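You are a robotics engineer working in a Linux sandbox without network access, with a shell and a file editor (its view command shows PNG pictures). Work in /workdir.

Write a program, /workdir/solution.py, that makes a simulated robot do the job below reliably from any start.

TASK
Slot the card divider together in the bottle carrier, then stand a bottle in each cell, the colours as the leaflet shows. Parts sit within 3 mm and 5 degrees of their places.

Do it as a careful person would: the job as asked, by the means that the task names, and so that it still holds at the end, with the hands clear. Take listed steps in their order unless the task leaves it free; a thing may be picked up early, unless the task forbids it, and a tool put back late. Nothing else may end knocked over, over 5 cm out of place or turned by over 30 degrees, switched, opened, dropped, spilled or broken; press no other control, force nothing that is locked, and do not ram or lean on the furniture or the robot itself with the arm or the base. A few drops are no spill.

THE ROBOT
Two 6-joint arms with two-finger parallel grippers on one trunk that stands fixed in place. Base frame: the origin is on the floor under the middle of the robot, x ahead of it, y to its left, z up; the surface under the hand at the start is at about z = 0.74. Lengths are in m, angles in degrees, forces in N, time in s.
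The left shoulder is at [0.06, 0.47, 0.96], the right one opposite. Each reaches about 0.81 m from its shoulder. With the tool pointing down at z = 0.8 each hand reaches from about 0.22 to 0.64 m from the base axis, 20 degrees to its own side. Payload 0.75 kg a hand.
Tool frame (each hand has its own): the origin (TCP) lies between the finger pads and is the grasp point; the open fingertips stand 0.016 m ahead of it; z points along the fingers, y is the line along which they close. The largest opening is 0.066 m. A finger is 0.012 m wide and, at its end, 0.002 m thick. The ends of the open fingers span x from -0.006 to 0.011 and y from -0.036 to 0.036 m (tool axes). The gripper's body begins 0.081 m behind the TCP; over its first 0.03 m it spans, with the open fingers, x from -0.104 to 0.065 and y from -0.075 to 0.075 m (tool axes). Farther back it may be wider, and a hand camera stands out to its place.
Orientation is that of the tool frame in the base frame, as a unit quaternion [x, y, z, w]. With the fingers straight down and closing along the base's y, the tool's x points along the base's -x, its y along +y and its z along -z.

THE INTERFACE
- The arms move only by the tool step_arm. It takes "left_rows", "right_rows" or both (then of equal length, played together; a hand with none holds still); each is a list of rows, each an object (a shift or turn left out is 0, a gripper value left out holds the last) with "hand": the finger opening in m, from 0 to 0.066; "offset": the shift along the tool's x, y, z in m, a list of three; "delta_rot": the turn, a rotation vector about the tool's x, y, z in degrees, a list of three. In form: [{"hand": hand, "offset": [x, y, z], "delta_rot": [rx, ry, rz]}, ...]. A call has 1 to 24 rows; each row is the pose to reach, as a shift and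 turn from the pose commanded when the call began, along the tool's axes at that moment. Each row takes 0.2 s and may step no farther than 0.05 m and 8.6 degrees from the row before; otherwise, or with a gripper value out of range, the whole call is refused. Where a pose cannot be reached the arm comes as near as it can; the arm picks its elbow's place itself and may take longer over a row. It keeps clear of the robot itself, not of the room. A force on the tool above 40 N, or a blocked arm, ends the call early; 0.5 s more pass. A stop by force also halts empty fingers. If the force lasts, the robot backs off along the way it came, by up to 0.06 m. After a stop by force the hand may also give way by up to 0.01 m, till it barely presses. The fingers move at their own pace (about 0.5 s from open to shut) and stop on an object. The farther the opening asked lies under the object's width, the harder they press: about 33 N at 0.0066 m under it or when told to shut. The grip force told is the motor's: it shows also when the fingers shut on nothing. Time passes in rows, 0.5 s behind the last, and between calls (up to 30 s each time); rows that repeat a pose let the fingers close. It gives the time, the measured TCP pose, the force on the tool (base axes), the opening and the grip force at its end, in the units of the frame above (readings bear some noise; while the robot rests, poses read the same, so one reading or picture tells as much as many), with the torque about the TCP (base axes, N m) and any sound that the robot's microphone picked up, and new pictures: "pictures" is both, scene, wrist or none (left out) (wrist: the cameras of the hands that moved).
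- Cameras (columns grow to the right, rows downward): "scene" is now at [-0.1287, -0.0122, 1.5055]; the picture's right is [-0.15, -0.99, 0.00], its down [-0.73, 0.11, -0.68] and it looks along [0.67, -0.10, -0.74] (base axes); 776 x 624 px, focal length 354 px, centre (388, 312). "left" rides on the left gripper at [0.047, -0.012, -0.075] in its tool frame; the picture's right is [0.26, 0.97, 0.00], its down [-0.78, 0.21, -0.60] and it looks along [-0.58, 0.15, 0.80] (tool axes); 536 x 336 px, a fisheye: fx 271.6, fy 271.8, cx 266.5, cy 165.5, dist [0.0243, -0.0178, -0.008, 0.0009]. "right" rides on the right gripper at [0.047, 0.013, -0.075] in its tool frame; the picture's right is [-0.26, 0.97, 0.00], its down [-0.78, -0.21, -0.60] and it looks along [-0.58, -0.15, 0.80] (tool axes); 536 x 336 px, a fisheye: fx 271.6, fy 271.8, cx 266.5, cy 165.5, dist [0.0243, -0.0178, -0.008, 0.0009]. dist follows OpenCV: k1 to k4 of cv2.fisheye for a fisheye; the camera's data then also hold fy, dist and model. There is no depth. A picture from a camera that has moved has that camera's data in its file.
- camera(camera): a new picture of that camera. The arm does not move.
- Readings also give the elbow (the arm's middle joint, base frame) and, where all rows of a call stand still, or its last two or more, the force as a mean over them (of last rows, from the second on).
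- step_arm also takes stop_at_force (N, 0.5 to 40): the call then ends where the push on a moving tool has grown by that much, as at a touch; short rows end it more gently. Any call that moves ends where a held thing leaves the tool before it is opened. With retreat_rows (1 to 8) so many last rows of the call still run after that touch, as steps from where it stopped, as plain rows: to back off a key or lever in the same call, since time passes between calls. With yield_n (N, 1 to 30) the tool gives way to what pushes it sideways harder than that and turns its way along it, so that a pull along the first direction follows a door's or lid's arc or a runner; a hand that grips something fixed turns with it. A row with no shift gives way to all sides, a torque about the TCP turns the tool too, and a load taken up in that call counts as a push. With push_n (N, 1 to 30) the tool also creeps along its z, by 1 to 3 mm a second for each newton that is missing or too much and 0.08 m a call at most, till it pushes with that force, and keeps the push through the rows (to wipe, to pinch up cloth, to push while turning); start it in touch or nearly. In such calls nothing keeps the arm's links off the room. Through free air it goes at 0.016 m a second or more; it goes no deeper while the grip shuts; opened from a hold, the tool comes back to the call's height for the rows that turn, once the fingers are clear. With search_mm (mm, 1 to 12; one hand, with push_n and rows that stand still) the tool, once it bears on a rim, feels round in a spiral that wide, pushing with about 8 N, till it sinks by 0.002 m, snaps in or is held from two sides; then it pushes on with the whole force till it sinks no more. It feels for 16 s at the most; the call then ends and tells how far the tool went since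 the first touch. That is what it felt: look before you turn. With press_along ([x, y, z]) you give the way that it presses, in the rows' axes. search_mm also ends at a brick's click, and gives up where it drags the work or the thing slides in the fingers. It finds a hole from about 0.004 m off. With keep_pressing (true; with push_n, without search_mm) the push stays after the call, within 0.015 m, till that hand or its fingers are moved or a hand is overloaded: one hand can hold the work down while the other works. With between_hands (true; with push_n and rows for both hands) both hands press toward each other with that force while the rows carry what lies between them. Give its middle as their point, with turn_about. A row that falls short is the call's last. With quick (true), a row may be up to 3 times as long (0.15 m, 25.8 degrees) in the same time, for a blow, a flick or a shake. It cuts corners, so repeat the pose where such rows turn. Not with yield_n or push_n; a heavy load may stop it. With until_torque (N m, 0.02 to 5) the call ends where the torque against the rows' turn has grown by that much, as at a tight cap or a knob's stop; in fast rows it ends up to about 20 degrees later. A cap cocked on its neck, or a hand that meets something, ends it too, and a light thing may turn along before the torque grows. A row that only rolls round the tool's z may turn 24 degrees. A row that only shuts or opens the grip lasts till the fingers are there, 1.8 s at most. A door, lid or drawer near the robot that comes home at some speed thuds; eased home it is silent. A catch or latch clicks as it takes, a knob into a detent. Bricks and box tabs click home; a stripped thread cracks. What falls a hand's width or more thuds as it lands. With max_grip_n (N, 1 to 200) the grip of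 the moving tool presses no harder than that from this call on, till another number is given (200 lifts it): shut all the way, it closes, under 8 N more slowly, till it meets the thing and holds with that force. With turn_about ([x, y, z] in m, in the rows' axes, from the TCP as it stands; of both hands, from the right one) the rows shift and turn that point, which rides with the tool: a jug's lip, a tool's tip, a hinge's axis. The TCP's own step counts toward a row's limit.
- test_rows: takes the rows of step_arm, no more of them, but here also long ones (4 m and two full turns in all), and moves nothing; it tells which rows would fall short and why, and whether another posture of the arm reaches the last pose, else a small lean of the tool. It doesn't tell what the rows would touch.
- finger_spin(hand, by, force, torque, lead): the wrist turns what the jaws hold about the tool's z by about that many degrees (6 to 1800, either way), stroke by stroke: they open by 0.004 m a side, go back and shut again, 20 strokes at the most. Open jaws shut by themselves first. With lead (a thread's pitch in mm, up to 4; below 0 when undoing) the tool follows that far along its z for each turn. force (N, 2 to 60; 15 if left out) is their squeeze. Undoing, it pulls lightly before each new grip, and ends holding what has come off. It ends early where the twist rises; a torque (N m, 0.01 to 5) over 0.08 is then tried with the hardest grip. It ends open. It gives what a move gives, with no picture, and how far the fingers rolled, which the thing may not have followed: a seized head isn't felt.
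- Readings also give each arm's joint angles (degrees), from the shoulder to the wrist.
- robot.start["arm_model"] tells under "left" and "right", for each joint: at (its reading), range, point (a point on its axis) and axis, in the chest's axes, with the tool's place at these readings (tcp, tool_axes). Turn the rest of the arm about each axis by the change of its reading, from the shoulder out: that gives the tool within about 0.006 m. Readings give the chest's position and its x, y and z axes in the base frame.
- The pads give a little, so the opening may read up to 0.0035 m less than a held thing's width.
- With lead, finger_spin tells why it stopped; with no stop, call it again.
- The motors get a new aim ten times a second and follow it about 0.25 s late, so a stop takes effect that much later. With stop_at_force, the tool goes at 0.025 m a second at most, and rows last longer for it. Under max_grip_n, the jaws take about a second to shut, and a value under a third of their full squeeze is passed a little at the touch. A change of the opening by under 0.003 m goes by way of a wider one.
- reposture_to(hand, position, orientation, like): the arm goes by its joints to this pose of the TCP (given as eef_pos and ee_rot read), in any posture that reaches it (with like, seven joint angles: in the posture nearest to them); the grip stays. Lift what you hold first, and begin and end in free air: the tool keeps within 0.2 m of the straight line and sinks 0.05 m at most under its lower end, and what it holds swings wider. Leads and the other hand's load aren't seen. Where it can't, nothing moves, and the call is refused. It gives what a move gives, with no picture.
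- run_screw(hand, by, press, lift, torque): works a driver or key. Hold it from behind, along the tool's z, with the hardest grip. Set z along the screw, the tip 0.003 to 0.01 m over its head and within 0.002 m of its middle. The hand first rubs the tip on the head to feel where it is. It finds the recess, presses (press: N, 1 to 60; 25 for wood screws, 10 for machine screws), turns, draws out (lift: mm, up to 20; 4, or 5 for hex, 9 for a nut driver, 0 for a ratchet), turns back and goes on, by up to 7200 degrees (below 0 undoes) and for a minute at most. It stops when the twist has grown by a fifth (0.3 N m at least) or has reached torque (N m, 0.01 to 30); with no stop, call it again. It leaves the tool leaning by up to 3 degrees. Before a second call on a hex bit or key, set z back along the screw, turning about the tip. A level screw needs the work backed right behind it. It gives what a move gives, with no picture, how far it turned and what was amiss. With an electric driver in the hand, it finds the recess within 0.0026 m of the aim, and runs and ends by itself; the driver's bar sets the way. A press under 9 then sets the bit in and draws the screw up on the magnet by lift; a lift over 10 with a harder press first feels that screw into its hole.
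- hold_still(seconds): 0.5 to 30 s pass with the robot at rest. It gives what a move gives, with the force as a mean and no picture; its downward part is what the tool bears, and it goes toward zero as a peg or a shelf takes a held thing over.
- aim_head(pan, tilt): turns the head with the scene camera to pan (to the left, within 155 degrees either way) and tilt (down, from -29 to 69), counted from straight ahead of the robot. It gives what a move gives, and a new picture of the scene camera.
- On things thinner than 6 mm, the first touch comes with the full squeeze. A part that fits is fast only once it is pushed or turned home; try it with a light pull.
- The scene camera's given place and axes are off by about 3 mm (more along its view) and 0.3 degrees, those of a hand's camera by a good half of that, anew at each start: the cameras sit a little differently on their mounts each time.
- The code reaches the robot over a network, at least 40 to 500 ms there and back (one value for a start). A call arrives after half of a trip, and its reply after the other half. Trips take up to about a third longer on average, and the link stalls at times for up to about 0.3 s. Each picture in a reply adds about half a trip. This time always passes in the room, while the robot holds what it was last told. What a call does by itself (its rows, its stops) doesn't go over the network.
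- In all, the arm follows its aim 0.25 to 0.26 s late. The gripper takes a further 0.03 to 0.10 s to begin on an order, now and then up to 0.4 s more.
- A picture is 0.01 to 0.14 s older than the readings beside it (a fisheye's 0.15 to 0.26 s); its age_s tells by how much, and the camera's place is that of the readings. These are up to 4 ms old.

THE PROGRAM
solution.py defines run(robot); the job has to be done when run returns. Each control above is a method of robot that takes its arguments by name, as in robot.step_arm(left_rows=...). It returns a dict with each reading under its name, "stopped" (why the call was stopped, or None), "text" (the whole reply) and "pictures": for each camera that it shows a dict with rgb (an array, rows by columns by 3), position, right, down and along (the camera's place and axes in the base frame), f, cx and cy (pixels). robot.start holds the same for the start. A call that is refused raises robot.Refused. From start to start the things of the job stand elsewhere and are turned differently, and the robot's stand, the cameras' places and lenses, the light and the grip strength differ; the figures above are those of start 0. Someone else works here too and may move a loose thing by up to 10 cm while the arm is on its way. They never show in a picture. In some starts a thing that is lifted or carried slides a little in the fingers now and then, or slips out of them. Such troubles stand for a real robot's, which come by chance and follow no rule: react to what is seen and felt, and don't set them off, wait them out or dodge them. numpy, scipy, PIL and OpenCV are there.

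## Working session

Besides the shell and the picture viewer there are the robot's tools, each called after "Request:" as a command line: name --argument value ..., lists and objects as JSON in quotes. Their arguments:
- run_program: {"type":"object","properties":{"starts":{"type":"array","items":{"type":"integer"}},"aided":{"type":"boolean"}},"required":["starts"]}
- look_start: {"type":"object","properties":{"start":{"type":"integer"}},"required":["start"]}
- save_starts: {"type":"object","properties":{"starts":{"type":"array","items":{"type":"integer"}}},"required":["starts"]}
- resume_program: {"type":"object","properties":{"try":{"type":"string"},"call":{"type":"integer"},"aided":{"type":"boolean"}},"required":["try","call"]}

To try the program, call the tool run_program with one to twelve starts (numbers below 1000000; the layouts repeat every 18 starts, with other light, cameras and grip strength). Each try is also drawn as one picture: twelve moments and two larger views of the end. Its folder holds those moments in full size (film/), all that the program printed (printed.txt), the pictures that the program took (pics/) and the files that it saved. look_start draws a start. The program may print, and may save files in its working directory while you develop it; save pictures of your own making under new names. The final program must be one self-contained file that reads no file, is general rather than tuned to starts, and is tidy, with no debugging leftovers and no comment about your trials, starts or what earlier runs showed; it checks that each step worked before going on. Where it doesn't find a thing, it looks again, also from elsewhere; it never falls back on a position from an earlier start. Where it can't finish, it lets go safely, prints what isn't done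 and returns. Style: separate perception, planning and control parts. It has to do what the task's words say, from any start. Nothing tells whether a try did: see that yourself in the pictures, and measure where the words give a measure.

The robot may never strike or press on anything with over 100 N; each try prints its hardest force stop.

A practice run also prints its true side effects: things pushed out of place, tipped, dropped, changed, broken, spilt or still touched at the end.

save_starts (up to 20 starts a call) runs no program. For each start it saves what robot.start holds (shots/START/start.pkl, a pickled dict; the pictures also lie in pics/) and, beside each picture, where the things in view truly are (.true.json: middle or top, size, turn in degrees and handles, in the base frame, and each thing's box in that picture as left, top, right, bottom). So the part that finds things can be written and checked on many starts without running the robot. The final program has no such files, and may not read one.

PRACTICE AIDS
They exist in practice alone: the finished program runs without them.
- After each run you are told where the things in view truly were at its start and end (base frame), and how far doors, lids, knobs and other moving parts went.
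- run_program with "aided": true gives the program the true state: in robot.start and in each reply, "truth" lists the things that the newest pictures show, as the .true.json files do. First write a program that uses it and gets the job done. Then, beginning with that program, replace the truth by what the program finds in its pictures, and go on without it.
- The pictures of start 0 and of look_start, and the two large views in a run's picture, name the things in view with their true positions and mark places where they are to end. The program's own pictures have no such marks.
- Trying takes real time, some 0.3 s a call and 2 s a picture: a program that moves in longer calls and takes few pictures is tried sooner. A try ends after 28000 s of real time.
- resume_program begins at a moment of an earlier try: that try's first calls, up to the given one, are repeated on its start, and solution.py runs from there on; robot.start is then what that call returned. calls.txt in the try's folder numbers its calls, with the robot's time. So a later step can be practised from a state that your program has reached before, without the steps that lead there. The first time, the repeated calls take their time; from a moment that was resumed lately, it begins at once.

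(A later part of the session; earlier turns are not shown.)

```bash
cd /workdir; for s in 300 303; do echo == $s; cut -c1-220 runs/027_start$s/trace.txt | tail -70; cat runs/027_start$s/printed.txt | cut -c1-200| tail -12; done
```

```text
== 300
[158 347s]     clear bottle [ 472.8 -483.9] err[ 0.3 -1.1 -0.5] lean 0.0/0
[158 347s]     clear bottle [ 321.6 -133.5] err[ 0.1  0.3 -0.5] lean 0.0/0
[158 347s] PLAN 2.0s None
[158 347s] DRAG 1.4s [458.4 -90.7 786.4] normal [-0.4  0.2 -0.9] None
[158 347s] !! Trouble: no way to fill the long grooves.
[161 373s]     mv l 22 [ 315.   566.9 1074.2] e [ 0.9 -0.3 -0.4 -0.1 -0.1 -0. ] F [1.4, 0.8, 1.0] q [  20.  -20.  108.   -0.   88. -100.]
[163 374s]   look True carrier [0.84] true[0.465, -0.1]-90 off[4.2 3.8 0.5] moved [ 0.8 -0.4  0.   0.   0.  -0.7]
[165 381s]     mv r 25 [ 239.1  -52.7 1051.6] e [-0.3 -0.6  0.1  0.   0.2 -0.1] F [-2.5, -3.8, -1.8] q [58. 21. 66. 22. 98. 75.]
[167 383s]   look True carrier [0.94] true[0.465, -0.1]-90 off[3.3 4.3 0.5] | mat [0.96]  moved [ 0.1  0.2 -0.1  0.1  0.   0. ] [-1.   0.5  0.   0.   0.   0.6]
[168 386s]     mv r 11 [ 445.6 -137.4 1028.9] e [ 0.6  0.8 -1.   0.  -0.2 -0. ] F [-0.9, 0.2, 1.4] q [ 40.  40.  36.   2. 111.  26.]
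[170 387s]   look True carrier [0.99] true[0.465, -0.1]-90 off[3.3 4.1 0.5] | mat [0.98]  moved [-0.   0.2 -0.3 -0.   0.   0. ] [-0.  -0.2 -0.   0.   0.   0.1]
[171 393s]     mv r 22 [ 608.8 -449.3 1057.5] e [ 0.3  0.1 -0.9 -0.1 -0.2  0.1] F [6.0, -0.7, 1.4] q [-10.  26.  61.  33.  78. 106.]
[173 394s]   look True carrier [0.96]  | mat [0.96]  moved [-0.3 -0.1 -0.1 -0.   0.   0.1] [-0.1 -0.2  0.   0.   0.  -0. ]
[174 398s]     mv r 11 [ 374.8 -456.4 1051.6] e [ 1.5 -1.  -0.3 -0.2  0.2 -0. ] F [2.0, -0.6, 0.9] q [ -2. -25. 120.   6.  60. 159.]
[176 399s]   look True carrier [0.97]  | mat [0.97]  moved [ 0.1 -0.1 -0.2 -0.  -0.  -0. ] [-0.2 -0.1  0.   0.   0.   0.1]
[177 402s]     mv r 7 [ 315.7 -551.6 1072.9] e [-0.9  0.1 -0.9 -0.   0.2  0.2] F [-2.1, 1.0, -1.8] q [-20. -20. 108.  -0.  88. 155.]
[178 405s]     mv l 12 [ 342.6  335.9 1050.1] e [ 0.4 -0.9  0.1 -0.2  0.2 -0. ] F [2.6, 0.1, 0.9] q [ -22.  -37.  138.  -12.   31. -166.]
[180 406s]   look True carrier [0.9]  | mat [0.96]  moved [-0.1 -0.1 -0.1  0.   0.  -0. ] [ 0.1  0.4 -0.   0.   0.   0.1]
[181 410s]     mv l 12 [ 601.1  300.2 1056.4] e [-1.  -0.3 -1.3  0.  -0.  -0.1] F [-5.7, 0.1, -1.7] q [ -11.   21.   70.  -24.   60. -140.]
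[183 411s]   look True carrier [0.89]  | mat [0.96]  moved [ 0.   0.1 -0.1  0.  -0.   0. ] [ 0.2  0.1  0.   0.   0.  -0. ]
[184 414s]     mv l 9 [ 578.7  111.3 1050. ] e [-0.1 -0.6 -1.2  0.2  0.3 -0.2] F [-5.0, 2.0, -1.0] q [ -27.   29.   63.  -34.   49. -134.]
[186 415s]   look True carrier [0.95] true[0.465, -0.1]-90 off[3.5 3.9 0.5] | mat [0.87]  moved [-0.1 -0.  -0.  -0.   0.  -0. ] [ 0.2 -0.4  0.   0.   0.  -0. ]
[186 415s] PARTS 6.0s 7
[186 415s]     short strip [453.4 173.9] err[-0.1  0.  -0.5] lean 0.0/0
[186 415s]     short strip [454.3 103.9] err[ 0.8 -0.  -0.5] lean 0.0/0
[186 415s]     short strip [454.1 244.2] err[ 0.6  0.3 -0.5] lean 0.0/0
[186 415s]     blue bottle [ 604.5 -398.2] err[-0.  -0.1 -0.5] lean 0.0/0
[186 415s]     blue bottle [611.  -33.7] err[ 0.5  0.3 -0.5] lean 0.0/0
[186 415s]     amber bottle [ 456.4 -370. ] err[-0.1  0.1 -0.5] lean 0.0/0
[186 415s]     amber bottle [ 599.6 -227.9] err[ 0.1  0.2 -0.5] lean 0.0/0
[186 415s]     green bottle [ 424.2 -258.4] err[-0.3 -0.3 -0.5] lean 0.0/0
[186 415s]     green bottle [ 335.3 -490.3] err[-0.3 -0.2 -0.5] lean 0.0/0
[186 415s]     clear bottle [ 472.8 -483.9] err[ 0.3 -0.8 -0.5] lean 0.0/0
[186 415s]     clear bottle [ 321.6 -133.5] err[ 0.1  0.6 -0.5] lean 0.0/0
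[186 415s] PLAN 1.9s None
[186 415s] DRAG 1.3s [458.5 -90.7 786.5] normal [ 0.4 -0.2  0.9] None
[186 415s] !! Trouble: no way to fill the long grooves.
[189 444s]     mv l 23 [ 315.   567.  1074.1] e [ 0.8  0.2  0.2  0.1 -0.2 -0. ] F [3.2, 0.7, 0.3] q [  20.  -20.  108.    0.   88. -134.]
[191 445s]   look True carrier [0.84] true[0.465, -0.1]-90 off[4.2 3.8 0.5] moved [ 0.7 -0.1  0.   0.   0.  -0.7]
[193 453s]     mv r 28 [ 254.2  -83.6 1028.8] e [-0.9 -0.7 -0.7 -0.3  0.1  0.1] F [-1.5, -2.8, -1.4] q [61. 16. 75.  7. 92. 60.]
[195 454s]   look True carrier [0.9] true[0.465, -0.1]-90 off[3.2 4.2 0.5] | mat [0.97]  moved [ 0.3  0.2  0.1  0.1 -0.  -0. ] [-1.1  0.4 -0.   0.   0.   0.6]
[197 461s]     mv r 26 [ 591.5 -175.9 1051.1] e [0.3 0.  0.2 0.  0.1 0.1] F [-4.9, -4.3, -1.3] q [  44.   39.   46.  -50.   78. -105.]
[199 462s]   look True carrier [0.98] true[0.465, -0.1]-90 off[3.2 4.3 0.5] | mat [0.98]  moved [ 0.1  0.1 -0.3  0.  -0.1  0. ] [0.1 0.1 0.  0.  0.  0.1]
[201 473s]     mv r 44 [ 670.7 -503.2 1003.3] e [-0.7  0.9 -4.5 -0.   0.7  0.2] F [-3.8, 1.4, -0.1] q [-17.  44.  47.  47.  78.  97.]
[203 474s]   look True carrier [0.98]  | mat [0.93]  moved [-0.3 -0.2 -0.1 -0.1  0.   0.1] [ 0.1 -0.4  0.   0.   0.   0.1]
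[204 478s]     mv r 10 [ 471.3 -456.9 1051.5] e [ 0.4 -1.1 -1.1 -0.1  0.2 -0.1] F [2.2, -0.4, 1.0] q [ -5.  -5. 101.  14.  62. 139.]
[206 479s]   look True carrier [0.96]  | mat [0.96]  moved [-0.1 -0.2 -0.1 -0.   0.   0. ] [-0.3  0.   0.   0.   0.   0.1]
[207 482s]     mv r 9 [ 315.5 -551.6 1072.9] e [ 0.4 -0.6 -0.2 -0.2 -0.2  0.2] F [2.2, -0.9, 0.8] q [-20. -20. 108.  -0.  88. 139.]
[208 486s]     mv l 17 [ 530.2  244.4 1050.6] e [ 0.  -0.2 -0.9  0.1  0.1 -0.2] F [-3.0, 2.0, -1.7] q [ -22.   17.   73.  -11.   68. -156.]
[210 488s]   look True carrier [0.9]  | mat [0.97]  moved [-0.2 -0.  -0.1  0.   0.   0. ] [ 0.6  0.3  0.   0.   0.  -0.1]
[211 490s]     mv l 8 [ 670.2  323.2 1050. ] e [-0.9  1.  -0.7  0.2  0.   0.1] F [-6.4, -0.3, -1.7] q [  -2.   38.   48.  -45.   69. -115.]
[213 492s]   look True carrier [0.9]  | mat [0.95]  moved [-0. -0. -0.  0. -0. -0.] [-0.3  0.3  0.   0.   0.   0.1]
[214 495s]     mv l 10 [649.  114.5 988.4] e [ 0.4 -0.8 -0.2  0.1 -0.1 -0.2] F [0.2, 0.1, 1.6] q [ -22.   43.   58.  -60.   40. -109.]
[216 496s]   look True carrier [0.96] true[0.465, -0.1]-90 off[3.4 4.2 0.5] | mat [0.94]  moved [-0.1 -0.1  0.  -0.   0.   0. ] [-0.  -0.2 -0.   0.   0.   0. ]
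[216 496s] PARTS 5.4s 7
[216 496s]     short strip [453.4 173.9] err[ 0.  -0.3 -0.5] lean 0.0/0
[216 496s]     short strip [454.3 103.9] err[ 0.9 -0.3 -0.5] lean 0.0/0
[216 496s]     short strip [454.1 244.2] err[ 0.7 -0.1 -0.5] lean 0.0/0
[216 496s]     blue bottle [ 604.5 -398.2] err[ 0.1 -0.4 -0.5] lean 0.0/0
[216 496s]     blue bottle [611.  -33.7] err[ 0.6  0.  -0.5] lean 0.0/0
[216 496s]     amber bottle [ 456.4 -370. ] err[ 0.1 -0.2 -0.5] lean 0.0/0
[216 496s]     amber bottle [ 599.6 -227.9] err[ 0.2 -0.2 -0.5] lean 0.0/0
[216 496s]     green bottle [ 424.2 -258.4] err[-0.2 -0.6 -0.5] lean 0.0/0
[216 496s]     green bottle [ 335.3 -490.3] err[-0.1 -0.6 -0.5] lean 0.0/0
[216 496s]     clear bottle [ 472.8 -483.9] err[ 0.4 -1.2 -0.5] lean 0.0/0
[216 496s]     clear bottle [ 321.6 -133.5] err[ 0.2  0.2 -0.5] lean 0.0/0
[216 496s] PLAN 1.9s None
[216 496s] DRAG 1.3s [458.4 -90.8 786.6] normal [ 0.4 -0.2  0.9] None
[216 496s] !! Trouble: no way to fill the long grooves.
[216 496s] END cpu 127.160472534
Trouble: the left arm stopped: dev drop.
Trouble: no way to fill the long grooves.
Trouble: no way to fill the long grooves.
Trouble: no way to fill the long grooves.
Trouble: no way to fill the long grooves.
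Trouble: no way to fill the long grooves.
== 303
[552 1428s]     mv r 4 [542.    1.8 879.3] e [ 1.9  0.   5.8  0.2 -0.6 -0. ] F [-4.5, -5.5, 3.4] q [  52.   60.   35.  -36.   64. -115.]
[552 1428s]       miss [-0.3  2.7  5.5] [-0.3  2.8  6.5]
[553 1430s]     mv r 6 [541.1   1.7 879.3] e [ 1.2  0.6  6.1  0.4 -0.7  0.2] F [-5.1, -4.7, 2.2] q [  52.   59.   36.  -36.   63. -114.]
[553 1430s]       miss [-0.9  1.   5.8] [-1.3  1.1  6.9]
[554 1432s]     mv r 6 [540.7   1.3 879.3] e [ 1.5  0.6  5.9  0.4 -0.6  0.1] F [-3.7, -5.3, 2.4] q [  52.   59.   36.  -36.   63. -114.]
[554 1432s]       miss [-0.6  0.9  5.5] [-0.9  1.   6.6]
[555 1434s]     mv r 6 [540.3   1.  879.3] e [ 1.5  0.7  6.2  0.4 -0.7  0. ] F [-3.3, -4.1, 3.3] q [  52.   59.   36.  -36.   63. -114.]
[555 1434s]       miss [-0.4  0.7  5.9] [-0.5  0.8  7.1]
[555 1434s] !! Trouble: the short strip is blocked on its way into the middle slot.
[556 1435s]     mv l 3 [531.6 172.4 932. ] e [-0.4 -0.2 -0.3  0.  -0.1 -0.2] F [-0.1, -0.1, -1.1] q [-23.  34.  68. -30.  67.  76.]
[558 1438s]     mv r 6 [537.7  -3.8 974.1] e [ 2.5 -2.2 -0.8  0.1 -0.1 -0.5] F [2.0, 1.0, -1.7] q [  52.   56.   25.  -33.   75. -123.]
[559 1439s] PLAN 0.1s ('short strip', array([561.1,  -5.5, 895.4]), 'middle slot', [('right', 48, 1.4)])
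[560 1441s]     mv r 4 [536.1   1.8 977.9] e [ 0.1 -0.6 -0.8 -0.1  0.1  0.1] F [3.8, 4.5, 0.3] q [  54.   53.   32.  -39.   70. -118.]
[561 1443s]     mv l 4 [531.6 171.7 897. ] e [ 0.1  0.2  0.1 -0.  -0.1  0.3] F [1.4, -0.2, 1.6] q [-23.  37.  71. -31.  63.  78.]
[562 1445s]     mv r 5 [536.1   1.8 919.8] e [-1.4  0.5 -1.2  0.3 -0.  -0. ] F [1.3, 0.8, 1.0] q [  54.   54.   43.  -43.   62. -109.]
[565 1446s]   look True short strip [0.97, 0.57] err[-0.3 -1.2  0. ] lean 0.4/0 | carrier [0.93, 0.87] true[0.566, -0.001]-91 off[-2.3  2.4  0.5] | mat [0.65, 0.98]  moved [ 0.3 -0.   0.1  0.1 -0.   0. ] [-0.2 -0.   0.4 
[565 1446s]       miss [-1.1 -1.4 14.6] [-1.  -1.4 14.5]
[566 1449s]     mv r 6 [536.2   1.8 888.7] e [ 0.3  0.6  3.5  0.2 -0.2  0.1] F [-0.3, 1.1, 2.7] q [  54.   56.   45.  -45.   59. -106.]
[566 1449s]       miss [-0.9  0.5  3.4] [-1.   0.5  3.8]
[567 1451s]     mv r 6 [536.1   1.5 888.7] e [-0.7 -0.2 -1.9 -0.1  0.1  0. ] F [0.0, -0.6, 1.1] q [  54.   56.   45.  -45.   59. -106.]
[567 1451s]       miss [ 0.7 -0.9 -1.8] [ 0.6 -0.9 -2. ]
[567 1451s] RETRIES short 1 77
[568 1453s]     mv r 4 [542.1   1.8 879.2] e [ 1.6  0.5  5.8  0.3 -0.7  0. ] F [-4.3, -3.9, 3.1] q [  52.   60.   35.  -36.   64. -115.]
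[568 1453s]       miss [-0.8  2.4  5.5] [-1.   2.5  6.6]
[569 1454s]     mv r 6 [541.2   1.4 879.2] e [ 2.   0.4  6.   0.4 -0.5  0.1] F [-4.3, -5.1, 2.6] q [  52.   60.   36.  -36.   63. -115.]
[569 1454s]       miss [-0.5  1.8  5.8] [-0.8  1.9  6.7]
[570 1456s]     mv r 6 [540.6   1.2 879.2] e [ 2.2  0.3  5.8  0.3 -0.6  0.3] F [-3.7, -4.6, 4.2] q [  52.   59.   36.  -36.   63. -114.]
[570 1456s]       miss [0.1 1.4 5.5] [-0.4  1.5  6.6]
[571 1458s]     mv r 6 [540.1   1.2 879.2] e [ 1.8  0.1  5.8  0.4 -0.8  0.1] F [-3.5, -5.4, 2.2] q [  52.   59.   37.  -37.   63. -114.]
[571 1458s]       miss [0.1 0.7 5.4] [-0.2  0.8  6.8]
[571 1458s] !! Trouble: the short strip is blocked on its way into the middle slot.
[572 1460s]     mv l 4 [530.2 171.9 932. ] e [-0.4 -0.4  0.5  0.1 -0.1 -0.1] F [-0.3, 0.5, -1.9] q [-23.  35.  67. -30.  68.  75.]
[574 1463s]     mv r 6 [538.4  -3.4 973.9] e [ 1.3 -1.5 -0.7 -0.1  0.  -0.3] F [1.6, 0.7, -2.7] q [  52.   56.   25.  -33.   74. -123.]
[575 1464s] PLAN 0.0s ('short strip', array([560.5,  -4.2, 899.5]), 'middle slot', [('right', 48, 1.4)])
[576 1466s]     mv r 4 [536.2   1.8 977.7] e [-0.6 -0.3 -0.3 -0.3  0.2  0. ] F [-0.7, -1.2, -1.6] q [  54.   54.   32.  -39.   70. -118.]
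[577 1467s]     mv l 4 [531.6 171.8 897.1] e [ 0.3 -1.   0.6 -0.1 -0.2  0.1] F [0.3, -0.1, 2.2] q [-23.  37.  70. -31.  63.  78.]
[578 1469s]     mv r 5 [536.2   1.8 919.7] e [-0.5  0.6  0.1 -0.1  0.   0. ] F [0.6, 0.1, 1.7] q [  54.   54.   42.  -43.   62. -110.]
[581 1470s]   look True short strip [0.97, 0.58] err[-0.5 -0.6 -0.8] lean 0.1/0 | carrier [0.93, 0.88] true[0.566, -0.001]-91 off[-2.5  2.5  0.5] | mat [0.73, 0.98]  moved [ 0.4 -0.1  0.3  0.1 -0.   0. ] [-0.3  0.2  0.  
[581 1470s]       miss [-0.4 -0.5 15.7] [-0.5 -0.5 15.6]
[582 1474s]     mv r 8 [536.3   1.9 888.9] e [-0.7 -0.3 -1.4  0.   0.2  0.2] F [1.4, 1.1, 0.8] q [  54.   56.   45.  -45.   59. -106.]
[582 1474s]       miss [ 0.4 -1.  -1.4] [ 0.  -1.  -1.8]
[583 1475s]     mv r 4 [542.2   1.8 879.3] e [ 1.3  1.4  6.3  0.3 -0.7  0.3] F [-3.0, -5.2, 3.8] q [  52.   60.   35.  -36.   64. -115.]
[583 1475s]       miss [-1.6  2.1  6. ] [-2.1  2.2  7.2]
[584 1477s]     mv r 6 [541.5   1.1 879.3] e [ 0.3  0.7  6.2  0.3 -0.8  0.1] F [-3.4, -5.6, 2.9] q [  52.   59.   37.  -37.   63. -114.]
[584 1477s]       miss [-0.4  0.5  5.8] [-0.6  0.6  7.1]
[585 1479s]     mv r 6 [541.3   1.  879.3] e [ 2.2 -0.   5.7  0.4 -0.8  0.1] F [-2.4, -4.8, 3.0] q [  52.   59.   37.  -37.   63. -114.]
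[585 1479s]       miss [0.4 2.2 5.3] [0.2 2.3 6.6]
[586 1481s]     mv r 6 [540.5   1.1 879.3] e [ 1.1  0.4  5.9  0.3 -0.8  0.2] F [-4.1, -5.5, 2.1] q [  52.   59.   37.  -37.   63. -114.]
[586 1481s]       miss [0.1 0.3 5.6] [-0.3  0.4  6.9]
[586 1481s] !! Trouble: the short strip is blocked on its way into the middle slot.
[587 1482s]     mv l 3 [531.7 171.2 932. ] e [ 0.8  1.2 -0.6  0.1  0.   0.3] F [0.0, 0.8, -2.3] q [-23.  35.  67. -30.  68.  75.]
[589 1485s]     mv r 6 [538.   -3.3 974.1] e [ 2.  -1.1  2.3  0.3 -0.2 -0.1] F [3.0, 2.2, -1.2] q [  52.   56.   26.  -33.   74. -123.]
[590 1486s] PLAN 0.1s ('short strip', array([560.9,  -3.2, 902.2]), 'middle slot', [('right', 48, 1.4)])
[591 1488s]     mv r 4 [536.3   1.9 977.9] e [ 0.8 -0.5 -0.2  0.2  0.3 -0.3] F [5.2, 5.4, 0.5] q [  54.   54.   31.  -39.   70. -118.]
[592 1490s]     mv l 4 [531.4 171.8 897.1] e [ 0.7 -0.4 -0.2 -0.1  0.   0.1] F [0.0, 0.1, 1.5] q [-23.  37.  70. -31.  63.  78.]
[593 1491s]     mv r 5 [536.3   1.9 919.9] e [-1.2  0.5  0.   0.2  0.1  0.2] F [0.8, 0.2, 2.2] q [  54.   54.   43.  -43.   61. -109.]
[596 1493s]   look True short strip [0.97, 0.56] err[ 0.1 -1.5 -0.2] lean 0.3/0 | carrier [0.93, 0.9] true[0.566, -0.001]-91 off[-2.4  2.4  0.5] | mat [0.59, 0.98]  moved [ 0.2 -0.2 -0.1  0.1 -0.   0. ] [-0.4 -0.1  0.3 -
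[596 1493s]       miss [-0.5 -0.8 15.2] [-0.9 -0.8 15.4]
[597 1496s]     mv r 7 [536.2   1.9 888.9] e [-0.6  0.8  0.   0.2  0.   0.2] F [-0.6, 1.4, 1.3] q [  54.   56.   45.  -45.   59. -106.]
[597 1496s]       miss [-0.9 -0.7  0. ] [-1.3 -0.7  0. ]
[598 1498s]     mv r 4 [542.1   1.8 879.3] e [ 1.3  0.6  6.3  0.3 -0.7  0.4] F [-4.5, -5.1, 2.8] q [  52.   60.   35.  -36.   63. -115.]
[598 1498s]       miss [-0.8  2.1  6. ] [-1.4  2.2  7.1]
[599 1500s]     mv r 6 [541.3   1.4 879.3] e [ 1.   0.8  6.4  0.4 -0.7  0.1] F [-4.0, -5.3, 2.4] q [  52.   59.   36.  -36.   63. -115.]
[599 1500s]       miss [-0.9  1.   6. ] [-1.2  1.1  7.1]
[600 1501s]     mv r 6 [540.9   1.1 879.3] e [ 1.   0.3  6.5  0.5 -0.8  0.2] F [-3.8, -4.8, 2.6] q [  52.   59.   37.  -36.   63. -114.]
[600 1501s]       miss [0.  0.8 6.1] [-0.4  0.9  7.4]
[601 1503s]     mv r 6 [540.6   1.  879.3] e [ 1.7  0.6  6.5  0.3 -0.6  0.2] F [-4.6, -5.9, 2.9] q [  52.   59.   36.  -36.   63. -115.]
[601 1503s]       miss [-0.1  1.1  6.2] [-0.4  1.2  7.2]
[601 1503s] !! Trouble: the short strip is blocked on its way into the middle slot.
[601 1503s] END cpu 462.355500379
Trouble: the left arm stopped: dev drop.
Trouble: no part found for the left slot.
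Trouble: no part found for the left slot.
Trouble: the left arm stopped: stopped in row 12 (left hand): the held thing left the tool; the commanded pose is now the measured one.
Trouble: the left hand missed the long strip.
Trouble: the left arm stopped: dev drop.
Trouble: the right hand missed the short strip.
Trouble: the short strip is blocked on its way into the middle slot.
Trouble: the short strip is blocked on its way into the middle slot.
Trouble: the short strip is blocked on its way into the middle slot.
Trouble: the short strip is blocked on its way into the middle slot.
```

```bash
cd /workdir; grep -n "PLAN\|Trouble\|DRAG\|SEAT\|RETR\|long strip" runs/027_start303/trace.txt | cut -c1-260 | head -70
```

```text
41:[60 117s]     long strip [688.9 282.1] err[ 1.2  0.8 -0.5] lean 0.0/0
53:[60 117s] PLAN 0.6s ('long strip', array([688.9, 282.1, 740. ]), 'long grooves', [('left', 28, 32.9), ('right', 48, 4.1)])
55:[64 139s]   look True long strip [0.91] err[ 1.1 -1.1 -0.5] lean 0.0/0 moved [-0.2  0.2 -0.1  0.  -0.1 -0. ] [-0.1 -1.9  0.   0.   0.  -0. ]
57:[67 143s]   look True long strip [0.94] err[ 0.9 -1.2 -0.5] lean 0.0/0 moved [-0.2  0.3  0.1 -0.  -0.3 -0. ] [-0.3 -0.1  0.   0.   0.  -0. ]
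62:[71 152s] PLAN 0.4s ('long strip', array([678. , 287.7, 900.9]), 'long grooves', [('left', 28, 0.4), ('right', 48, 4.1)])
64:[72 156s] !! Trouble: the left arm stopped: dev drop.
148:[148 358s] !! Trouble: no part found for the left slot.
231:[225 594s] !! Trouble: no part found for the left slot.
287:[280 761s] PLAN 3.6s ('long strip', array([587. , 123.9, 813.9]), 'long grooves', [('left', 90, 0.8), ('right', 20, 9.3), ('left', 42, 3.8)])
289:[284 803s]   look True long strip [0.9] err[ 1.9 -0.8  1.8] lean 88.8/90 moved [-0.1  0.  -0.   0.   0.  -0. ] [ 1.6 -0.3  0.5  0.5  1.3  0.1]
291:[287 807s]   look True long strip [0.86] err[ 2.2 -1.4  1. ] lean 88.6/90 moved [-0.   0.1  0.1  0.  -0.  -0. ] [ 0.3 -0.6 -0.8 -0.4  0.3  0.1]
296:[291 816s] PLAN 0.7s ('long strip', array([584.9, 125.7, 983.1]), 'long grooves', [('left', 90, 0.6), ('right', 28, 6.0), ('left', 42, 3.8)])
298:[292 820s] !! Trouble: the left arm stopped: stopped in row 12 (left hand): the held thing left the tool; the commanded pose is now the measured one.
329:[321 873s] PLAN 5.7s ('long strip', array([ 398.9, -107.5,  744.2]), 'long grooves', [('left', 100, 6.8), ('right', 35, 1.4), ('left', 42, 3.8)])
330:[321 873s] DRAG 5.7s [435.  -88.1 744.6] normal [-0. -0.  1.] ('left', array([350. ,  59.1, 741.5]), np.float64(7.426674732795796))
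332:[325 911s]   look True long strip [0.9] err[ 0.6  0.2 -0.6] lean 88.5/89 moved [-0.  -0.   0.1 -0.   0.   0. ] [ 1.2  0.9 -1.7  0.7 -0.7 -0.1]
334:[328 915s]   look True long strip [0.91] err[-0.2 -0.1 -0.4] lean 87.7/89 moved [ 0.1  0.  -0.   0.   0.   0. ] [-0.8 -0.4  0.3 -0.5 -1.1 -0. ]
338:[335 934s]   look True long strip [0.93] err[0.7 0.9 0.7] lean 89.3/90 moved [-0.1  0.3 -0.1  0.   0.   0. ] [  6.  -10.6   0.7   0.8  -0.4  -2.6]
339:[335 934s] PLAN 4.1s ('long strip', array([322.3,  25.8, 741.7]), 'long grooves', [('left', 90, 1.8), ('right', 35, 1.3), ('left', 42, 3.8)])
341:[338 944s]   look True long strip [0.81] err[ 0.7 -0.1  0.8] lean 89.3/90 moved [ 0.   0.1 -0.   0.   0.  -0. ] [ 0.  -1.   0.1 -0.3 -0.1  0.1]
343:[341 948s]   look True long strip [0.85] err[ 0.  -0.3  1.3] lean 89.4/90 moved [ 0.1  0.1 -0.1  0.   0.   0. ] [-0.7 -0.2  0.5 -0.6 -0.2 -0.3]
349:[346 957s] !! Trouble: the left hand missed the long strip.
380:[375 1012s] PLAN 5.9s ('long strip', array([318. ,   4.2, 742.8]), 'long grooves', [('left', 90, 1.8), ('right', 35, 1.3), ('left', 42, 3.8)])
381:[375 1012s] DRAG 6.3s [354.4  23.  743.2] normal [ 0.  0. -1.] ('right', array([306.1,  36. , 741.5]), np.float64(2.1145951544735486))
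383:[379 1047s]   look True long strip [0.9] err[-0.9 -0.3  2.4] lean 89.5/90 moved [-0. -0. -0. -0.  0. -0.] [0.4 0.4 0.7 0.1 0.1 0. ]
385:[382 1051s]   look True long strip [0.89] err[-1.3 -0.1  2.8] lean 89.0/90 moved [ 0.  -0.  -0.1 -0.   0.   0. ] [-0.4  0.2  0.4  0.2 -0.5 -0. ]
389:[388 1064s]   look True long strip [0.91] err[-0.   0.3  2.8] lean 89.8/90 moved [-0. -0. -0. -0.  0.  0.] [ 1.6  0.2  2.8  0.4 -0.1 -0.2]
390:[388 1064s] PLAN 3.9s ('long strip', array([281.2,  19.2, 744.1]), 'long grooves', [('left', 90, 1.7), ('right', 35, 1.3), ('left', 42, 3.8)])
393:[393 1081s]   look True long strip [0.84] err[ 1.  -0.5  1.6] lean 90.1/90 moved [-0.  0.  0. -0.  0. -0.] [ 1.  -0.9 -1.2 -0.   0.3  0. ]
395:[396 1085s]   look True long strip [0.84] err[ 0.5 -0.2  1.4] lean 89.7/90 moved [ 0.1 -0.1  0.1 -0.   0.   0. ] [-0.4  0.3 -0.2 -0.7 -0.8 -0.3]
400:[400 1095s] PLAN 0.8s ('long strip', array([281.9,  18.9, 904.6]), 'long grooves', [('left', 90, 0.9), ('right', 35, 1.3), ('left', 42, 3.8)])
404:[408 1113s]   look True long strip [0.93, 0.64] err[ 0.7 -0.3  0.2] lean 0.7/0 moved [-0.3  0.1  0.1 -0.  -0.   0. ] [ 0.3 -0.1 -0.   0.1  0.  -0. ] [ 0.7 -0.7  1.7  0.6 -0.4  0.9]
410:[413 1121s] PLAN 0.5s ('long strip', array([362.4,  -0.2, 938.7]), 'long grooves', [('right', 35, 1.1), ('left', 42, 3.8)])
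414:[421 1144s]   look True long strip [0.86, 0.78] err[ 0.6 -0.6 -0.8] lean 0.5/1 moved [ 0.6 -0.2 -0.1  0.   0.1  0.1] [-0.5 -0.   0.1  0.  -0.1 -0.1] [-0.6  0.5 -0.5 -0.2 -0.1 -0.3]
420:[426 1152s] PLAN 0.1s ('long strip', array([418.3, -49.3, 907.7]), 'long grooves', [('left', 42, 3.2)])
424:[432 1162s]   look True long strip [0.88, 0.71] err[-0.2  0.4 -0.8] lean 0.7/1 | carrier [0.99, 0.87] true[0.565, 0.0]-90 off[-2.4  1.7  0.5] | mat [0.97, 0.97]  moved [-0.  -0.   0.3 -0.1  0.   0. ] [-0.4 -0.2 -0.1  0.   0.  -0.1] [-0.1 -0.   0.   0.   0.
432:[438 1171s]   look True long strip [0.87, 0.6] err[-0.6  0.4 -0.5] lean 0.6/0 | carrier [0.96, 0.85] true[0.565, 0.0]-90 off[-2.4  2.   0.5] | mat [0.82, 0.97]  moved [ 0.4 -0.2  0.4 -0.  -0.   0. ] [-0.1 -0.2 -0.1 -0.   0.  -0.1] [-0.   0.3  0.   0.   0. 
437:[444 1178s]   look True long strip [0.94, 0.76] err[-0.4  0.4 -0.5] lean 0.1/0 | carrier [0.99, 0.96] true[0.565, 0.0]-90 off[-2.5  1.4  0.5] | mat [0.99, 0.97]  moved [-0.5  0.2 -0.  -0.   0.   0.1] [-0.1 -0.2 -0.  -0.  -0.  -0. ] [-0.  -0.5  0.   0.   0.
438:[444 1178s] SEAT long strip long grooves 0.6 [-0.5  0.3 -0. ] err[-0.4  0.4 -0.5] lean 0.1/0
439:[444 1178s] PLAN 0.1s ('short strip', array([547. , 201.2, 740.7]), 'middle slot', [('left', 42, 2.6)])
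448:[455 1204s] PLAN 0.1s ('short strip', array([546.2, 199.6, 900.2]), 'middle slot', [('left', 42, 1.4)])
451:[458 1215s] !! Trouble: the left arm stopped: dev drop.
454:[465 1227s]   look True carrier [0.96] true[0.565, 0.0]-90 off[-1.7  1.6  0.5] | long strip [0.78] err[ 0.6  0.4 -0.5] lean 0.1/0 moved [0.8 0.2 0.  0.  0.  0.2]
481:[487 1271s] PLAN 0.1s ('short strip', array([561.9,  14.8, 779.9]), 'middle slot', [('right', 42, 2.6)])
493:[502 1319s] !! Trouble: the right hand missed the short strip.
496:[509 1331s]   look True carrier [0.93] true[0.565, 0.0]-90 off[-0.5  3.1  0.5] | long strip [0.79] err[-1.4 -1.6 -0.5] lean 0.1/0 moved [ 1.9  1.6  0.   0.   0.  -0.1]
523:[531 1371s] PLAN 0.1s ('short strip', array([564.8,  14.1, 775.8]), 'middle slot', [('right', 48, 2.7)])
533:[544 1413s] PLAN 0.1s ('short strip', array([567.2,   8.2, 937.9]), 'middle slot', [('right', 48, 1.2)])
549:[555 1434s] !! Trouble: the short strip is blocked on its way into the middle slot.
552:[559 1439s] PLAN 0.1s ('short strip', array([561.1,  -5.5, 895.4]), 'middle slot', [('right', 48, 1.4)])
562:[567 1451s] RETRIES short 1 77
571:[571 1458s] !! Trouble: the short strip is blocked on its way into the middle slot.
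574:[575 1464s] PLAN 0.0s ('short strip', array([560.5,  -4.2, 899.5]), 'middle slot', [('right', 48, 1.4)])
590:[586 1481s] !! Trouble: the short strip is blocked on its way into the middle slot.
593:[590 1486s] PLAN 0.1s ('short strip', array([560.9,  -3.2, 902.2]), 'middle slot', [('right', 48, 1.4)])
609:[601 1503s] !! Trouble: the short strip is blocked on its way into the middle slot.
```

```bash
cd /workdir; cat src/d_survey.py
```

```text
# ======================================================================================================================
# Perception: finding the things and reading the leaflet
# ======================================================================================================================

GRID, VOXEL = 2 * MM, 5 * MM
LEAST_LIKENESS = {"bottle": 0.57, "long": 0.62, "short": 0.62}
LEAST_LIKENESS_DROPPED = {"bottle": 0.45, "long": 0.56, "short": 0.56}


def colour_votes(views, points, others):
    """How many sightings of the points show each of the bottles' colours."""
    seen = np.concatenate([np.zeros((0, 3))] + [at_pixels(view.colours, view.project(points[view.sees(points, others)]))
                                                for view in views])
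    tinge = seen @ np.transpose([TINTS[colour] for colour in COLOURS[1:]]) / (seen.mean(1, keepdims=True) + 0.05)
    return np.bincount(np.c_[np.full(len(seen), 0.25), tinge].argmax(1), minlength=len(COLOURS))


def cap_colour(views, bottle, others):
    """The colour of the cap's top and side. Since glare whitens a cap, white counts for less."""
    points = np.r_[ring(CAP_RADIUS / 2, BOTTLE_HEIGHT), ring(CAP_RADIUS / 2, BOTTLE_HEIGHT - 0.012)]
    votes = colour_votes(views, carry(bottle.pose, points), [other for other in others if other is not bottle])
    return COLOURS[(votes * [0.3, 1, 1, 1]).argmax()] if votes.any() else None


class Level:
    """The edges of several views laid on one level plane, in which the tops of standing things are matched."""

    def __init__(self, views, height, others):
        axes = [np.arange(low, high, GRID) for low, high in WORK_AREA.T]
        self.spots = np.stack(np.broadcast_arrays(axes[0][:, None], axes[1], height), -1)
        self.layers = []
        for view in views:
            sparse = self.spots[1::3, 1::3]
            seen = view.sees(sparse.reshape(-1, 3), others).reshape(sparse.shape[:2])
            seen = cv2.resize(np.float32(seen), self.spots.shape[1::-1])
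            self.layers.append((view, np.float32(view.project(self.spots)), seen))

    def matches(self, model, turns, count):
        """Copies of the model where its top fits best, tried at so many turns within a half turn."""
        corners, tint, _ = patches(model)[0]
        corners, slopes, cover = corners @ model.pose[:3, :3].T, 0, 0
        for view, pixels, seen in self.layers:
            from_above = cv2.remap(view.channels[CHANNELS.index(tint)], pixels, None, cv2.INTER_LINEAR)
            slope = np.array(np.gradient(from_above))
            slopes, cover = slopes + seen * slope / (np.hypot(*slope) + CONTRAST), cover + seen
        points, tangents = contour(corners, 10 * Z, 0.05 * GRID)
        if model.kind == "carrier":
            inner = contour(patches(model)[1][0], 10 * Z, 0.05 * GRID)
            points, tangents = np.r_[points, inner[0]], np.r_[tangents, -inner[1]]
        yaws, scores = np.arange(turns) * np.pi / turns, []
        for turn in rot(Z, yaws):
            cells, inward = np.rint(points @ turn.T / GRID).astype(int)[:, :2], np.cross(tangents, Z) @ turn.T
            half = np.abs(cells).max(0)
            kernels = np.zeros((*(2 * half + 1), 3), np.float32)
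            np.add.at(kernels, tuple((cells + half).T), (inward + Z) / len(points))
            along_x, along_y, seen = (cv2.filter2D(image, -1, kernels[..., k], borderType=cv2.BORDER_CONSTANT)
                                      for k, image in enumerate((*slopes, cover)))
            scores.append((along_x + along_y) / (seen + 0.5))
        best = np.max(scores, axis=0)
        peaks = np.argwhere(best == maximum_filter(best, 15))
        peaks = tuple(peaks[np.argsort(-best[tuple(peaks.T)])[:count]].T)
        moves = pose(self.spots[peaks] * [1, 1, 0], rot(Z, yaws[np.argmax([score[peaks] for score in scores], 0)]))
        return [replace(model, pose=move @ model.pose) for move in moves]


def nearest_views(views, spots, others, count=4):
    """The views that show one of the spots, as far as they are among the nearest."""
    spots = np.atleast_2d(spots)
    showing = [view for view in views if view.sees(spots, others).any()]
    return sorted(showing, key=lambda view: np.linalg.norm(view.eye - spots.mean(0)))[:count]


def likeness(views, thing, others):
    """How well the views agree that the thing is where its pose says, from 0 to 1."""
    if thing.kind == "bottle" and cap_colour(views, thing, others) != thing.colour:
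        return 0.0
    if thing.colour == "clear":
        return support(views, thing, others)
    return (support(views, thing, others, 0) + support(views, thing, others, 1)) / 2


def refined(views, thing, others):
    """A copy of the thing, fitted to the views where it stands."""
    twin = replace(thing)
    fit(views, [twin], [sliding(twin, 3 * MM, 2 * DEG * (twin.kind != "bottle"))], others)
    return twin


def confirm(views, scene, candidates, others):
    """The candidates that both the hands' views and the scene view bear out, fitted, the best founded first."""
    rated = []
    for thing in candidates:
        ridge = thing.top + np.outer([-0.4, 0, 0.4], thing.pose[:3, 0]) * SIZE[thing.kind][0] * (thing.kind in STRIPS)
        near = nearest_views(views, ridge, others)
        if not near:
            continue
        thing = refined(near, thing, others)
        rating = likeness(near, thing, others)
        if scene.sees(ridge, others).any():
            rating = (rating + likeness([scene], refined([scene], thing, others), others)) / 2
        else:
            rating *= 0.85 * (len(near) > 1)
        rated.append(((rating - LEAST_LIKENESS[thing.kind]) * SIZE[thing.kind][0], thing))
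    return [thing for merit, thing in sorted(rated, key=lambda pair: -pair[0]) if merit > 0]


def apart(candidates, distance):
    """The candidates without those that stand within the distance of an earlier one."""
    kept = []
    for thing in candidates:
        if all(flat_distance(thing.pose, other.pose) > distance for other in kept):
            kept.append(thing)
    return kept


def find_carrier(views):
    """The carrier, its x axis toward the robot's right, or None."""
    model = Thing("carrier", on_table(0, 0, height=SIZE["mat"][2]))
    carrier = max((refined(views, guess, []) for guess in Level(views, model.top[2], []).matches(model, 60, 4)),
                  key=lambda guess: likeness(views, guess, []))
    if carrier.pose[1, 0] > 0:
        carrier.pose = carrier.pose @ HALF_TURN
    return carrier if likeness(views, carrier, []) > LEAST_SUPPORT else None


def find_mat(views, carrier):
    mat = Thing("mat", shifted(carrier.pose, -Z * SIZE["mat"][2]))
    fit(views, [mat], [sliding(mat, 0.015, 4 * DEG)], [carrier])
    return mat if support(views, mat, [carrier]) > 0.5 else None


def has_room(thing, others, doubt=8 * MM, share=1.0):
    """Whether the thing, or that share of it, could be where its pose says without reaching into one of the others."""
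    balls = np.r_[load_balls(thing.kind, thing.pose), [[*thing.top, 0.01]]]
    room = Room([other for other in others if other.kind not in ("mat", "stand")], level=0)
    return np.mean(room.clearance(balls[:, None, :3], balls[:, 3:] - doubt) > 0) >= share


def find_standing(views, scene, wanted, others):
    """The parts that stand on the table; of strips no more than `wanted` counts of each kind."""
    level = Level(views, TABLE + STRIP_HEIGHT, others)
    strips = [strip for kind, turns in (("long", 60), ("short", 36)) if wanted[kind]
              for strip in level.matches(Thing(kind, on_table(0, 0)), turns, 7 + 3 * wanted[kind])]
    found = []
    for strip in confirm(views, scene, [strip for strip in strips if has_room(strip, others)], others):
        if has_room(strip, found) and [other.kind for other in found].count(strip.kind) < wanted[strip.kind]:
            found.append(strip)
    level = Level(views, TABLE + BOTTLE_HEIGHT, others + found)
    for colour in reversed(COLOURS):
        bottles = level.matches(Thing("bottle", on_table(0, 0), colour), 1, 10)
        bottles = [bottle for bottle in bottles if has_room(bottle, others + found) and not overlaps(bottle, others)]
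        found += apart(confirm(views, scene, bottles, others + found), 0.04)
    return found


def loose_play(part, shift, turn):
    """Play of a loose part; a strip that has dropped may rest on something at any slant."""
    if part.kind == "bottle":
        return play_in(pose(part.middle), [part], [shift, shift, MM * part.lies], [0, 0, turn * part.lies])
    if part.stands_on_table:
        return sliding(part, shift, turn)
    return play_in(pose(part.middle), [part], [shift] * 3, [2 * turn, 2 * turn, turn])


def lying_bottles(views, colour, others):
    """Bottles that lie in all directions from what may be a cap."""
    sunk = Thing("bottle", on_table(0, 0, height=BOTTLE_RADIUS - BOTTLE_HEIGHT), colour)
    about_cap = pose(rotation=rot(Z, np.arange(12) * np.pi / 6) @ rot(X, np.pi / 2))
    return [Thing("bottle", T @ pose((CAP_HEIGHT / 2 - BOTTLE_HEIGHT) * Z), colour)
            for cap in Level(views, sunk.top[2], others).matches(sunk, 1, 12) for T in shifted(about_cap, cap.top)]


def card_volume(views, others):
    """The points over the table that show as brown from nearly wherever they are seen, and are in no known part."""
    (x0, y0), (x1, y1) = WORK_AREA
    points = np.mgrid[x0:x1:VOXEL, y0:y1:VOXEL, TABLE + MM:TABLE + 0.16:VOXEL].reshape(3, -1).T
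    browns = [view.colours @ TINTS["brown"] > 0.2 * (view.colours.mean(2) + 0.05) for view in views]
    brown = np.array([at_pixels(image & view.lens.mask(view.opening), view.project(points))
                      for view, image in zip(views, browns)])
    known = Room([other for other in others if other.kind not in ("carrier", "mat", "stand")], level=0)
    kept = brown.sum(0) >= 2
    kept[kept] = known.clearance(points[kept, None], 7 * MM) > 0
    points, brown = points[kept], brown[:, kept]
    seen = np.array([view.sees(points, others) for view in views])
    unsure = np.array([at_pixels(view.washed_out, view.project(points)) for view in views])
    return points[(seen & brown).sum(0) >= np.maximum(4 * (seen & ~brown & ~unsure).sum(0), 2)]


def dropped_strips(views, kind, others):
    """Strips that fit into the volume of card at any slant, each with its slots all ways round."""
    points, random = card_volume(views, others), np.random.default_rng(0)
    if not len(points):
        return []
    volume, face = KDTree(points), np.mgrid[-1:1:7j, 0:1, -1:1:4j].reshape(3, -1).T * (SIZE[kind] / 2 - 3 * MM)

    def outside(twists):
        turns = Rotation.from_rotvec(twists[..., 3:].reshape(-1, 3)).as_matrix()
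        spots = twists[..., :3].reshape(-1, 1, 3) + face @ np.swapaxes(turns, 1, 2)
        distances = volume.query(spots, distance_upper_bound=3 * VOXEL)[0]
        return np.minimum(distances, 3 * VOXEL).mean(1).reshape(twists.shape[:-1])

    def best(twists, count, distance):
        twists, chosen = twists[np.argsort(outside(twists))], []
        while len(twists) and len(chosen) < count:
            chosen.append(twists[0])
            twists = twists[np.linalg.norm(twists[:, :2] - twists[0, :2], axis=1) > distance]
        return np.array(chosen)

    twists = best(np.c_[random.choice(points, 40000), Rotation.random(40000, random).as_rotvec()], 100, 0.01)
    for size in np.geomspace(1, 0.1, 20):
        steps = size * random.normal(size=(len(twists), 30, 6)) * np.repeat([0.012, 12 * DEG], 3)
        steps[:, 0] = 0
        twists += steps[np.arange(len(twists)), outside(twists[:, None] + steps).argmin(1)]
    ways = pose(rotation=rot(Y, np.arange(0, 360, 180 if kind == "long" else 90) * DEG)) @ pose(-STRIP_HEIGHT / 2 * Z)
    return [Thing(kind, twisted(way, twist, np.zeros(3))) for twist in best(twists, 10, 0.04) for way in ways]


def find_dropped(views, scene, kind, colour, others):
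    """The part of this kind and colour that most plainly lies about, or None."""
    guesses = (lying_bottles([*views, scene], colour, others) if kind == "bottle"
               else dropped_strips([*views, scene], kind, others))
    rating = Counter()
    for shift, turn, kept in ((8 * MM, 6 * DEG, 6), (4 * MM, 3 * DEG, 1)):
        rating.clear()
        for thing in guesses:
            near = nearest_views(views, thing.middle, others)
            if near and (has_room(thing, others, 2 * shift) if kind == "bottle" else has_room(thing, others, share=0.6)):
                fit([*near, scene], [thing], [loose_play(thing, shift, turn)], others)
                by_all = np.sqrt(support([*near, scene], thing, others, 0) * support([*near, scene], thing, others, 1))
                rating[thing] = min(by_all, 1.5 * support(near, thing, others))
        guesses = [thing for thing, _ in rating.most_common(kept)]
    found = [thing for thing in guesses if rating[thing] > LEAST_LIKENESS_DROPPED[kind]]
    return replace(found[0], fallen=found[0].lies) if found else None


def overlaps(thing, others):
    """Whether the middle of the thing lies in or right beside the ground plan of another."""
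    return any((np.abs(carry(inverse(other.pose), thing.middle)[:2]) < SIZE[other.kind][:2] / 2 + 0.01).all()
               for other in others if other.kind not in ("mat", "stand"))


def find_leaflet(views):
    guesses = [Thing("leaflet", on_table(x, y, -np.pi / 2, 0.008) @ pose(rotation=rot(X, -LEAFLET_LEAN)))
               for x in (0.62, 0.72, 0.82) for y in (-0.24, -0.08, 0.08, 0.24)]
    for shift, turn, kept in ((0.045, 8 * DEG, 3), (0.01, 3 * DEG, 1)):
        for leaflet in guesses:
            fit(views, [leaflet], [sliding(leaflet, shift, turn)])
        guesses = sorted(guesses, key=lambda leaflet: -likeness(views, leaflet, []))[:kept]
    return guesses[0] if likeness(views, guesses[0], []) > 0.5 else None


def read_leaflet(views, leaflet, others):
    """The colours of the cells, the front row first and each from the left; None unless all are plain to see."""
    views, colours = nearest_views(views, carry(leaflet.pose, PLAN_MIDDLE), others), []
    if not views or not locate(views, [leaflet], [sliding(leaflet, 5 * MM, DEG)], others, [leaflet]):
        return None
    for row, column in itertools.product((-0.5, 0.5), (-1.5, -0.5, 0.5, 1.5)):
        disc = PLAN_MIDDLE + (X * column + Z * row) * PLAN_PITCH + ring(0.27 * PLAN_PITCH, 0)[:, [0, 2, 1]]
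        votes = colour_votes(views, carry(leaflet.pose, disc), others)
        if votes.max() < max(40, 0.7 * votes.sum()):
            return None
        colours.append(COLOURS[votes.argmax()])
    return colours


def looks_bare(view, spot, others):
    """Whether the view shows nothing but the table round the spot."""
    points = carry(spot, np.r_[ring(0.015, 0)[::3], ring(0.03, 0)[::2], ring(0.045, 0)])
    seen = at_pixels(view.colours, view.project(points[view.sees(points, others)]))
    return len(seen) > 0.6 * len(points) and np.abs(seen - 1).max() < 0.3


@dataclass(eq=False)
class Place:
    """Where a part belongs, in the carrier's frame, and the part that sits there."""
    name: str
    kind: str
    offset: np.ndarray
    colour: str = ""
    part: Thing = None

    def takes(self, thing):
        return (thing.kind, thing.colour) == (self.kind, self.colour)


class Table:
    """What is known of the things on the table. The places are listed in the order of work."""

    def __init__(self):
        self.carrier = self.mat = self.leaflet = None
        self.stands, self.loose = [], []
        self.cells = [Place(f"{row} cell {column + 1}", "bottle", pose([(column - 1.5) * PITCH, y * PITCH, FLOOR]))
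                      for row, y in (("front", -0.5), ("back", 0.5)) for column in range(4)]
        self.places = [Place("long grooves", "long", pose(FLOOR * Z))]
        self.places += [Place(f"{name} slot", "short", pose([x * PITCH, 0, FLOOR], rot(Z, np.pi / 2)))
                        for name, x in (("middle", 0), ("right", 1), ("left", -1))]
        self.places += [self.cells[k] for k in (5, 6, 4, 7, 1, 2, 0, 3)]

    @property
    def seated(self):
        return [place.part for place in self.places if place.part]

    @property
    def open_places(self):
        return [place for place in self.places if not place.part]

    @property
    def standing_bottles(self):
        return [part for part in self.loose if part.kind == "bottle" and not part.fallen]

    def things(self, *without):
        known = [self.carrier, self.mat, self.leaflet, *self.stands, *self.seated, *self.loose]
        return [thing for thing in known if thing and thing not in without]

    def forget(self, part):
        self.loose = [other for other in self.loose if other is not part]

    def in_carrier(self, offset):
        return self.carrier.pose @ offset

    def carrier_play(self, shift=2 * MM, turn=0.7 * DEG):
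        return sliding(self.carrier, shift, turn, self.seated)

    @property
    def landmarks(self):
        return [thing for thing in (self.carrier, self.mat) if thing]

    def misfit(self, part, place):
        """How far the part's middle is from where it belongs."""
        return np.linalg.norm(part.middle - replace(part, pose=self.in_carrier(place.offset)).middle)

    def sits_right(self, part, place, tolerance=PLACE_TOLERANCE):
        return self.misfit(part, place) <= tolerance and lean(part.pose) <= LEAN_TOLERANCE

    def find_fixtures(self, views):
        """Find the carrier, or follow it with what is in it, and the leaflet. Whether both were seen."""
        self.leaflet = self.leaflet or find_leaflet(views)
        if self.carrier:
            seen = locate(views, [self.carrier, *self.seated], [self.carrier_play(0.015, 4 * DEG)], self.things(),
                          [self.carrier])
        else:
            seen = self.carrier = find_carrier(views)
            self.mat = self.carrier and find_mat(views, self.carrier)
        return bool(seen and self.leaflet)

    def take_stock(self, views, scene):
        """Keep the loose parts that the scene view still shows on the table, seek the others in the views, and read
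        the leaflet if that is due."""
        parts = [part for part in self.loose if part.stands_on_table]
        self.loose = []
        others = self.things()
        parts = [part for part in parts
                 if likeness([scene], refined([scene], part, others), others) > LEAST_LIKENESS[part.kind]]
        parts += self.parts_in_open_places(views, scene)
        wanted = Counter(place.kind for place in self.open_places) - Counter(part.kind for part in parts)
        parts += find_standing(views, scene, wanted, self.things() + parts)
        if not self.cells[0].colour:
            colours = read_leaflet(views, self.leaflet, self.things(self.leaflet) + parts)
            for cell, colour in zip(self.cells, colours or []):
                cell.colour = colour
        for part in parts:
            places = [place for place in self.open_places if place.takes(part) and self.sits_right(part, place)]
            if places:
                places[0].part = part
            elif any(place.takes(part) for place in self.lacking()):
                self.loose.append(part)
        self.stands = apart(self.stands + [Thing("stand", part.pose) for part in self.loose
                                           if part.kind in STRIPS and not overlaps(part, [self.carrier])], 0.02)

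    def add_dropped(self, views, scene):
        """Look for the lacking parts among what lies about."""
        for place in self.lacking():
            if place.colour or place.kind in STRIPS:
                part = find_dropped(views, scene, place.kind, place.colour, self.things())
                self.loose += [part] if part else []

    def parts_in_open_places(self, views, scene):
        """The parts that stand in the carrier without being known to."""
        first, candidates = self.open_places[0], []
        for place in self.open_places if first.kind == "bottle" else [first]:
            part = Thing(place.kind, self.in_carrier(place.offset))
            if part.kind == "bottle":
                part.colour = cap_colour(nearest_views(views, part.top, self.things()), part, self.things()) or "clear"
            candidates.append(part)
        return confirm(views, scene, candidates, self.things())

    def lacking(self):
        """The open places for which no loose part is known."""
        places = self.open_places
        for part in self.loose:
            places = [place for place in places if place is not next((p for p in places if p.takes(part)), None)]
        return places
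```

```bash
cd /workdir; for d in runs/*; do if [ -f $d/printed.txt ]; then n=$(grep -c "held thing left\|has left the" $d/printed.txt); dd=$(grep -c "dev drop" $d/printed.txt); if [ $n -gt 0 ]; then echo "$d slips=$n devdrop=$dd $(tail -1 $d/printed.txt | cut -c1-60)"; fi; fi; done; ls runs | cut -c1-3 | uniq -c | tr '\n' ' '
```

```text
runs/010_start12 slips=1 devdrop=0 Not done: nothing sits in the right slot, left slot, front c
runs/011_start17 slips=2 devdrop=0 Done: the divider and all bottles are in place.
runs/013_start32 slips=1 devdrop=0 Not done: nothing sits in the front cell 2, front cell 3, fr
runs/017_start103 slips=1 devdrop=0 Done: the divider and all bottles are in place.
runs/018_start103 slips=1 devdrop=0 Done: the divider and all bottles are in place.
runs/018_start114 slips=1 devdrop=0 Done: the divider and all bottles are in place.
runs/022_start202 slips=1 devdrop=0 Done: the divider and all bottles are in place.
runs/022_start204 slips=2 devdrop=0 Done: the divider and all bottles are in place.
runs/022_start205 slips=1 devdrop=0 Not done: nothing sits in the left slot, back cell 2, back c
runs/025_start205 slips=1 devdrop=0 Done: the divider and all bottles are in place.
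runs/027_start303 slips=1 devdrop=2 Trouble: the short strip is blocked on its way into the midd
      1 002       1 003       2 004       1 005       1 006       1 007       1 008       4 009      10 010      10 011       5 012      10 013      10 014      10 015      10 016      10 017      12 018       1 019       1 020       1 021      12 022       1 023       1 024       1 025       8 026       7 027 # notes (dev only)
```

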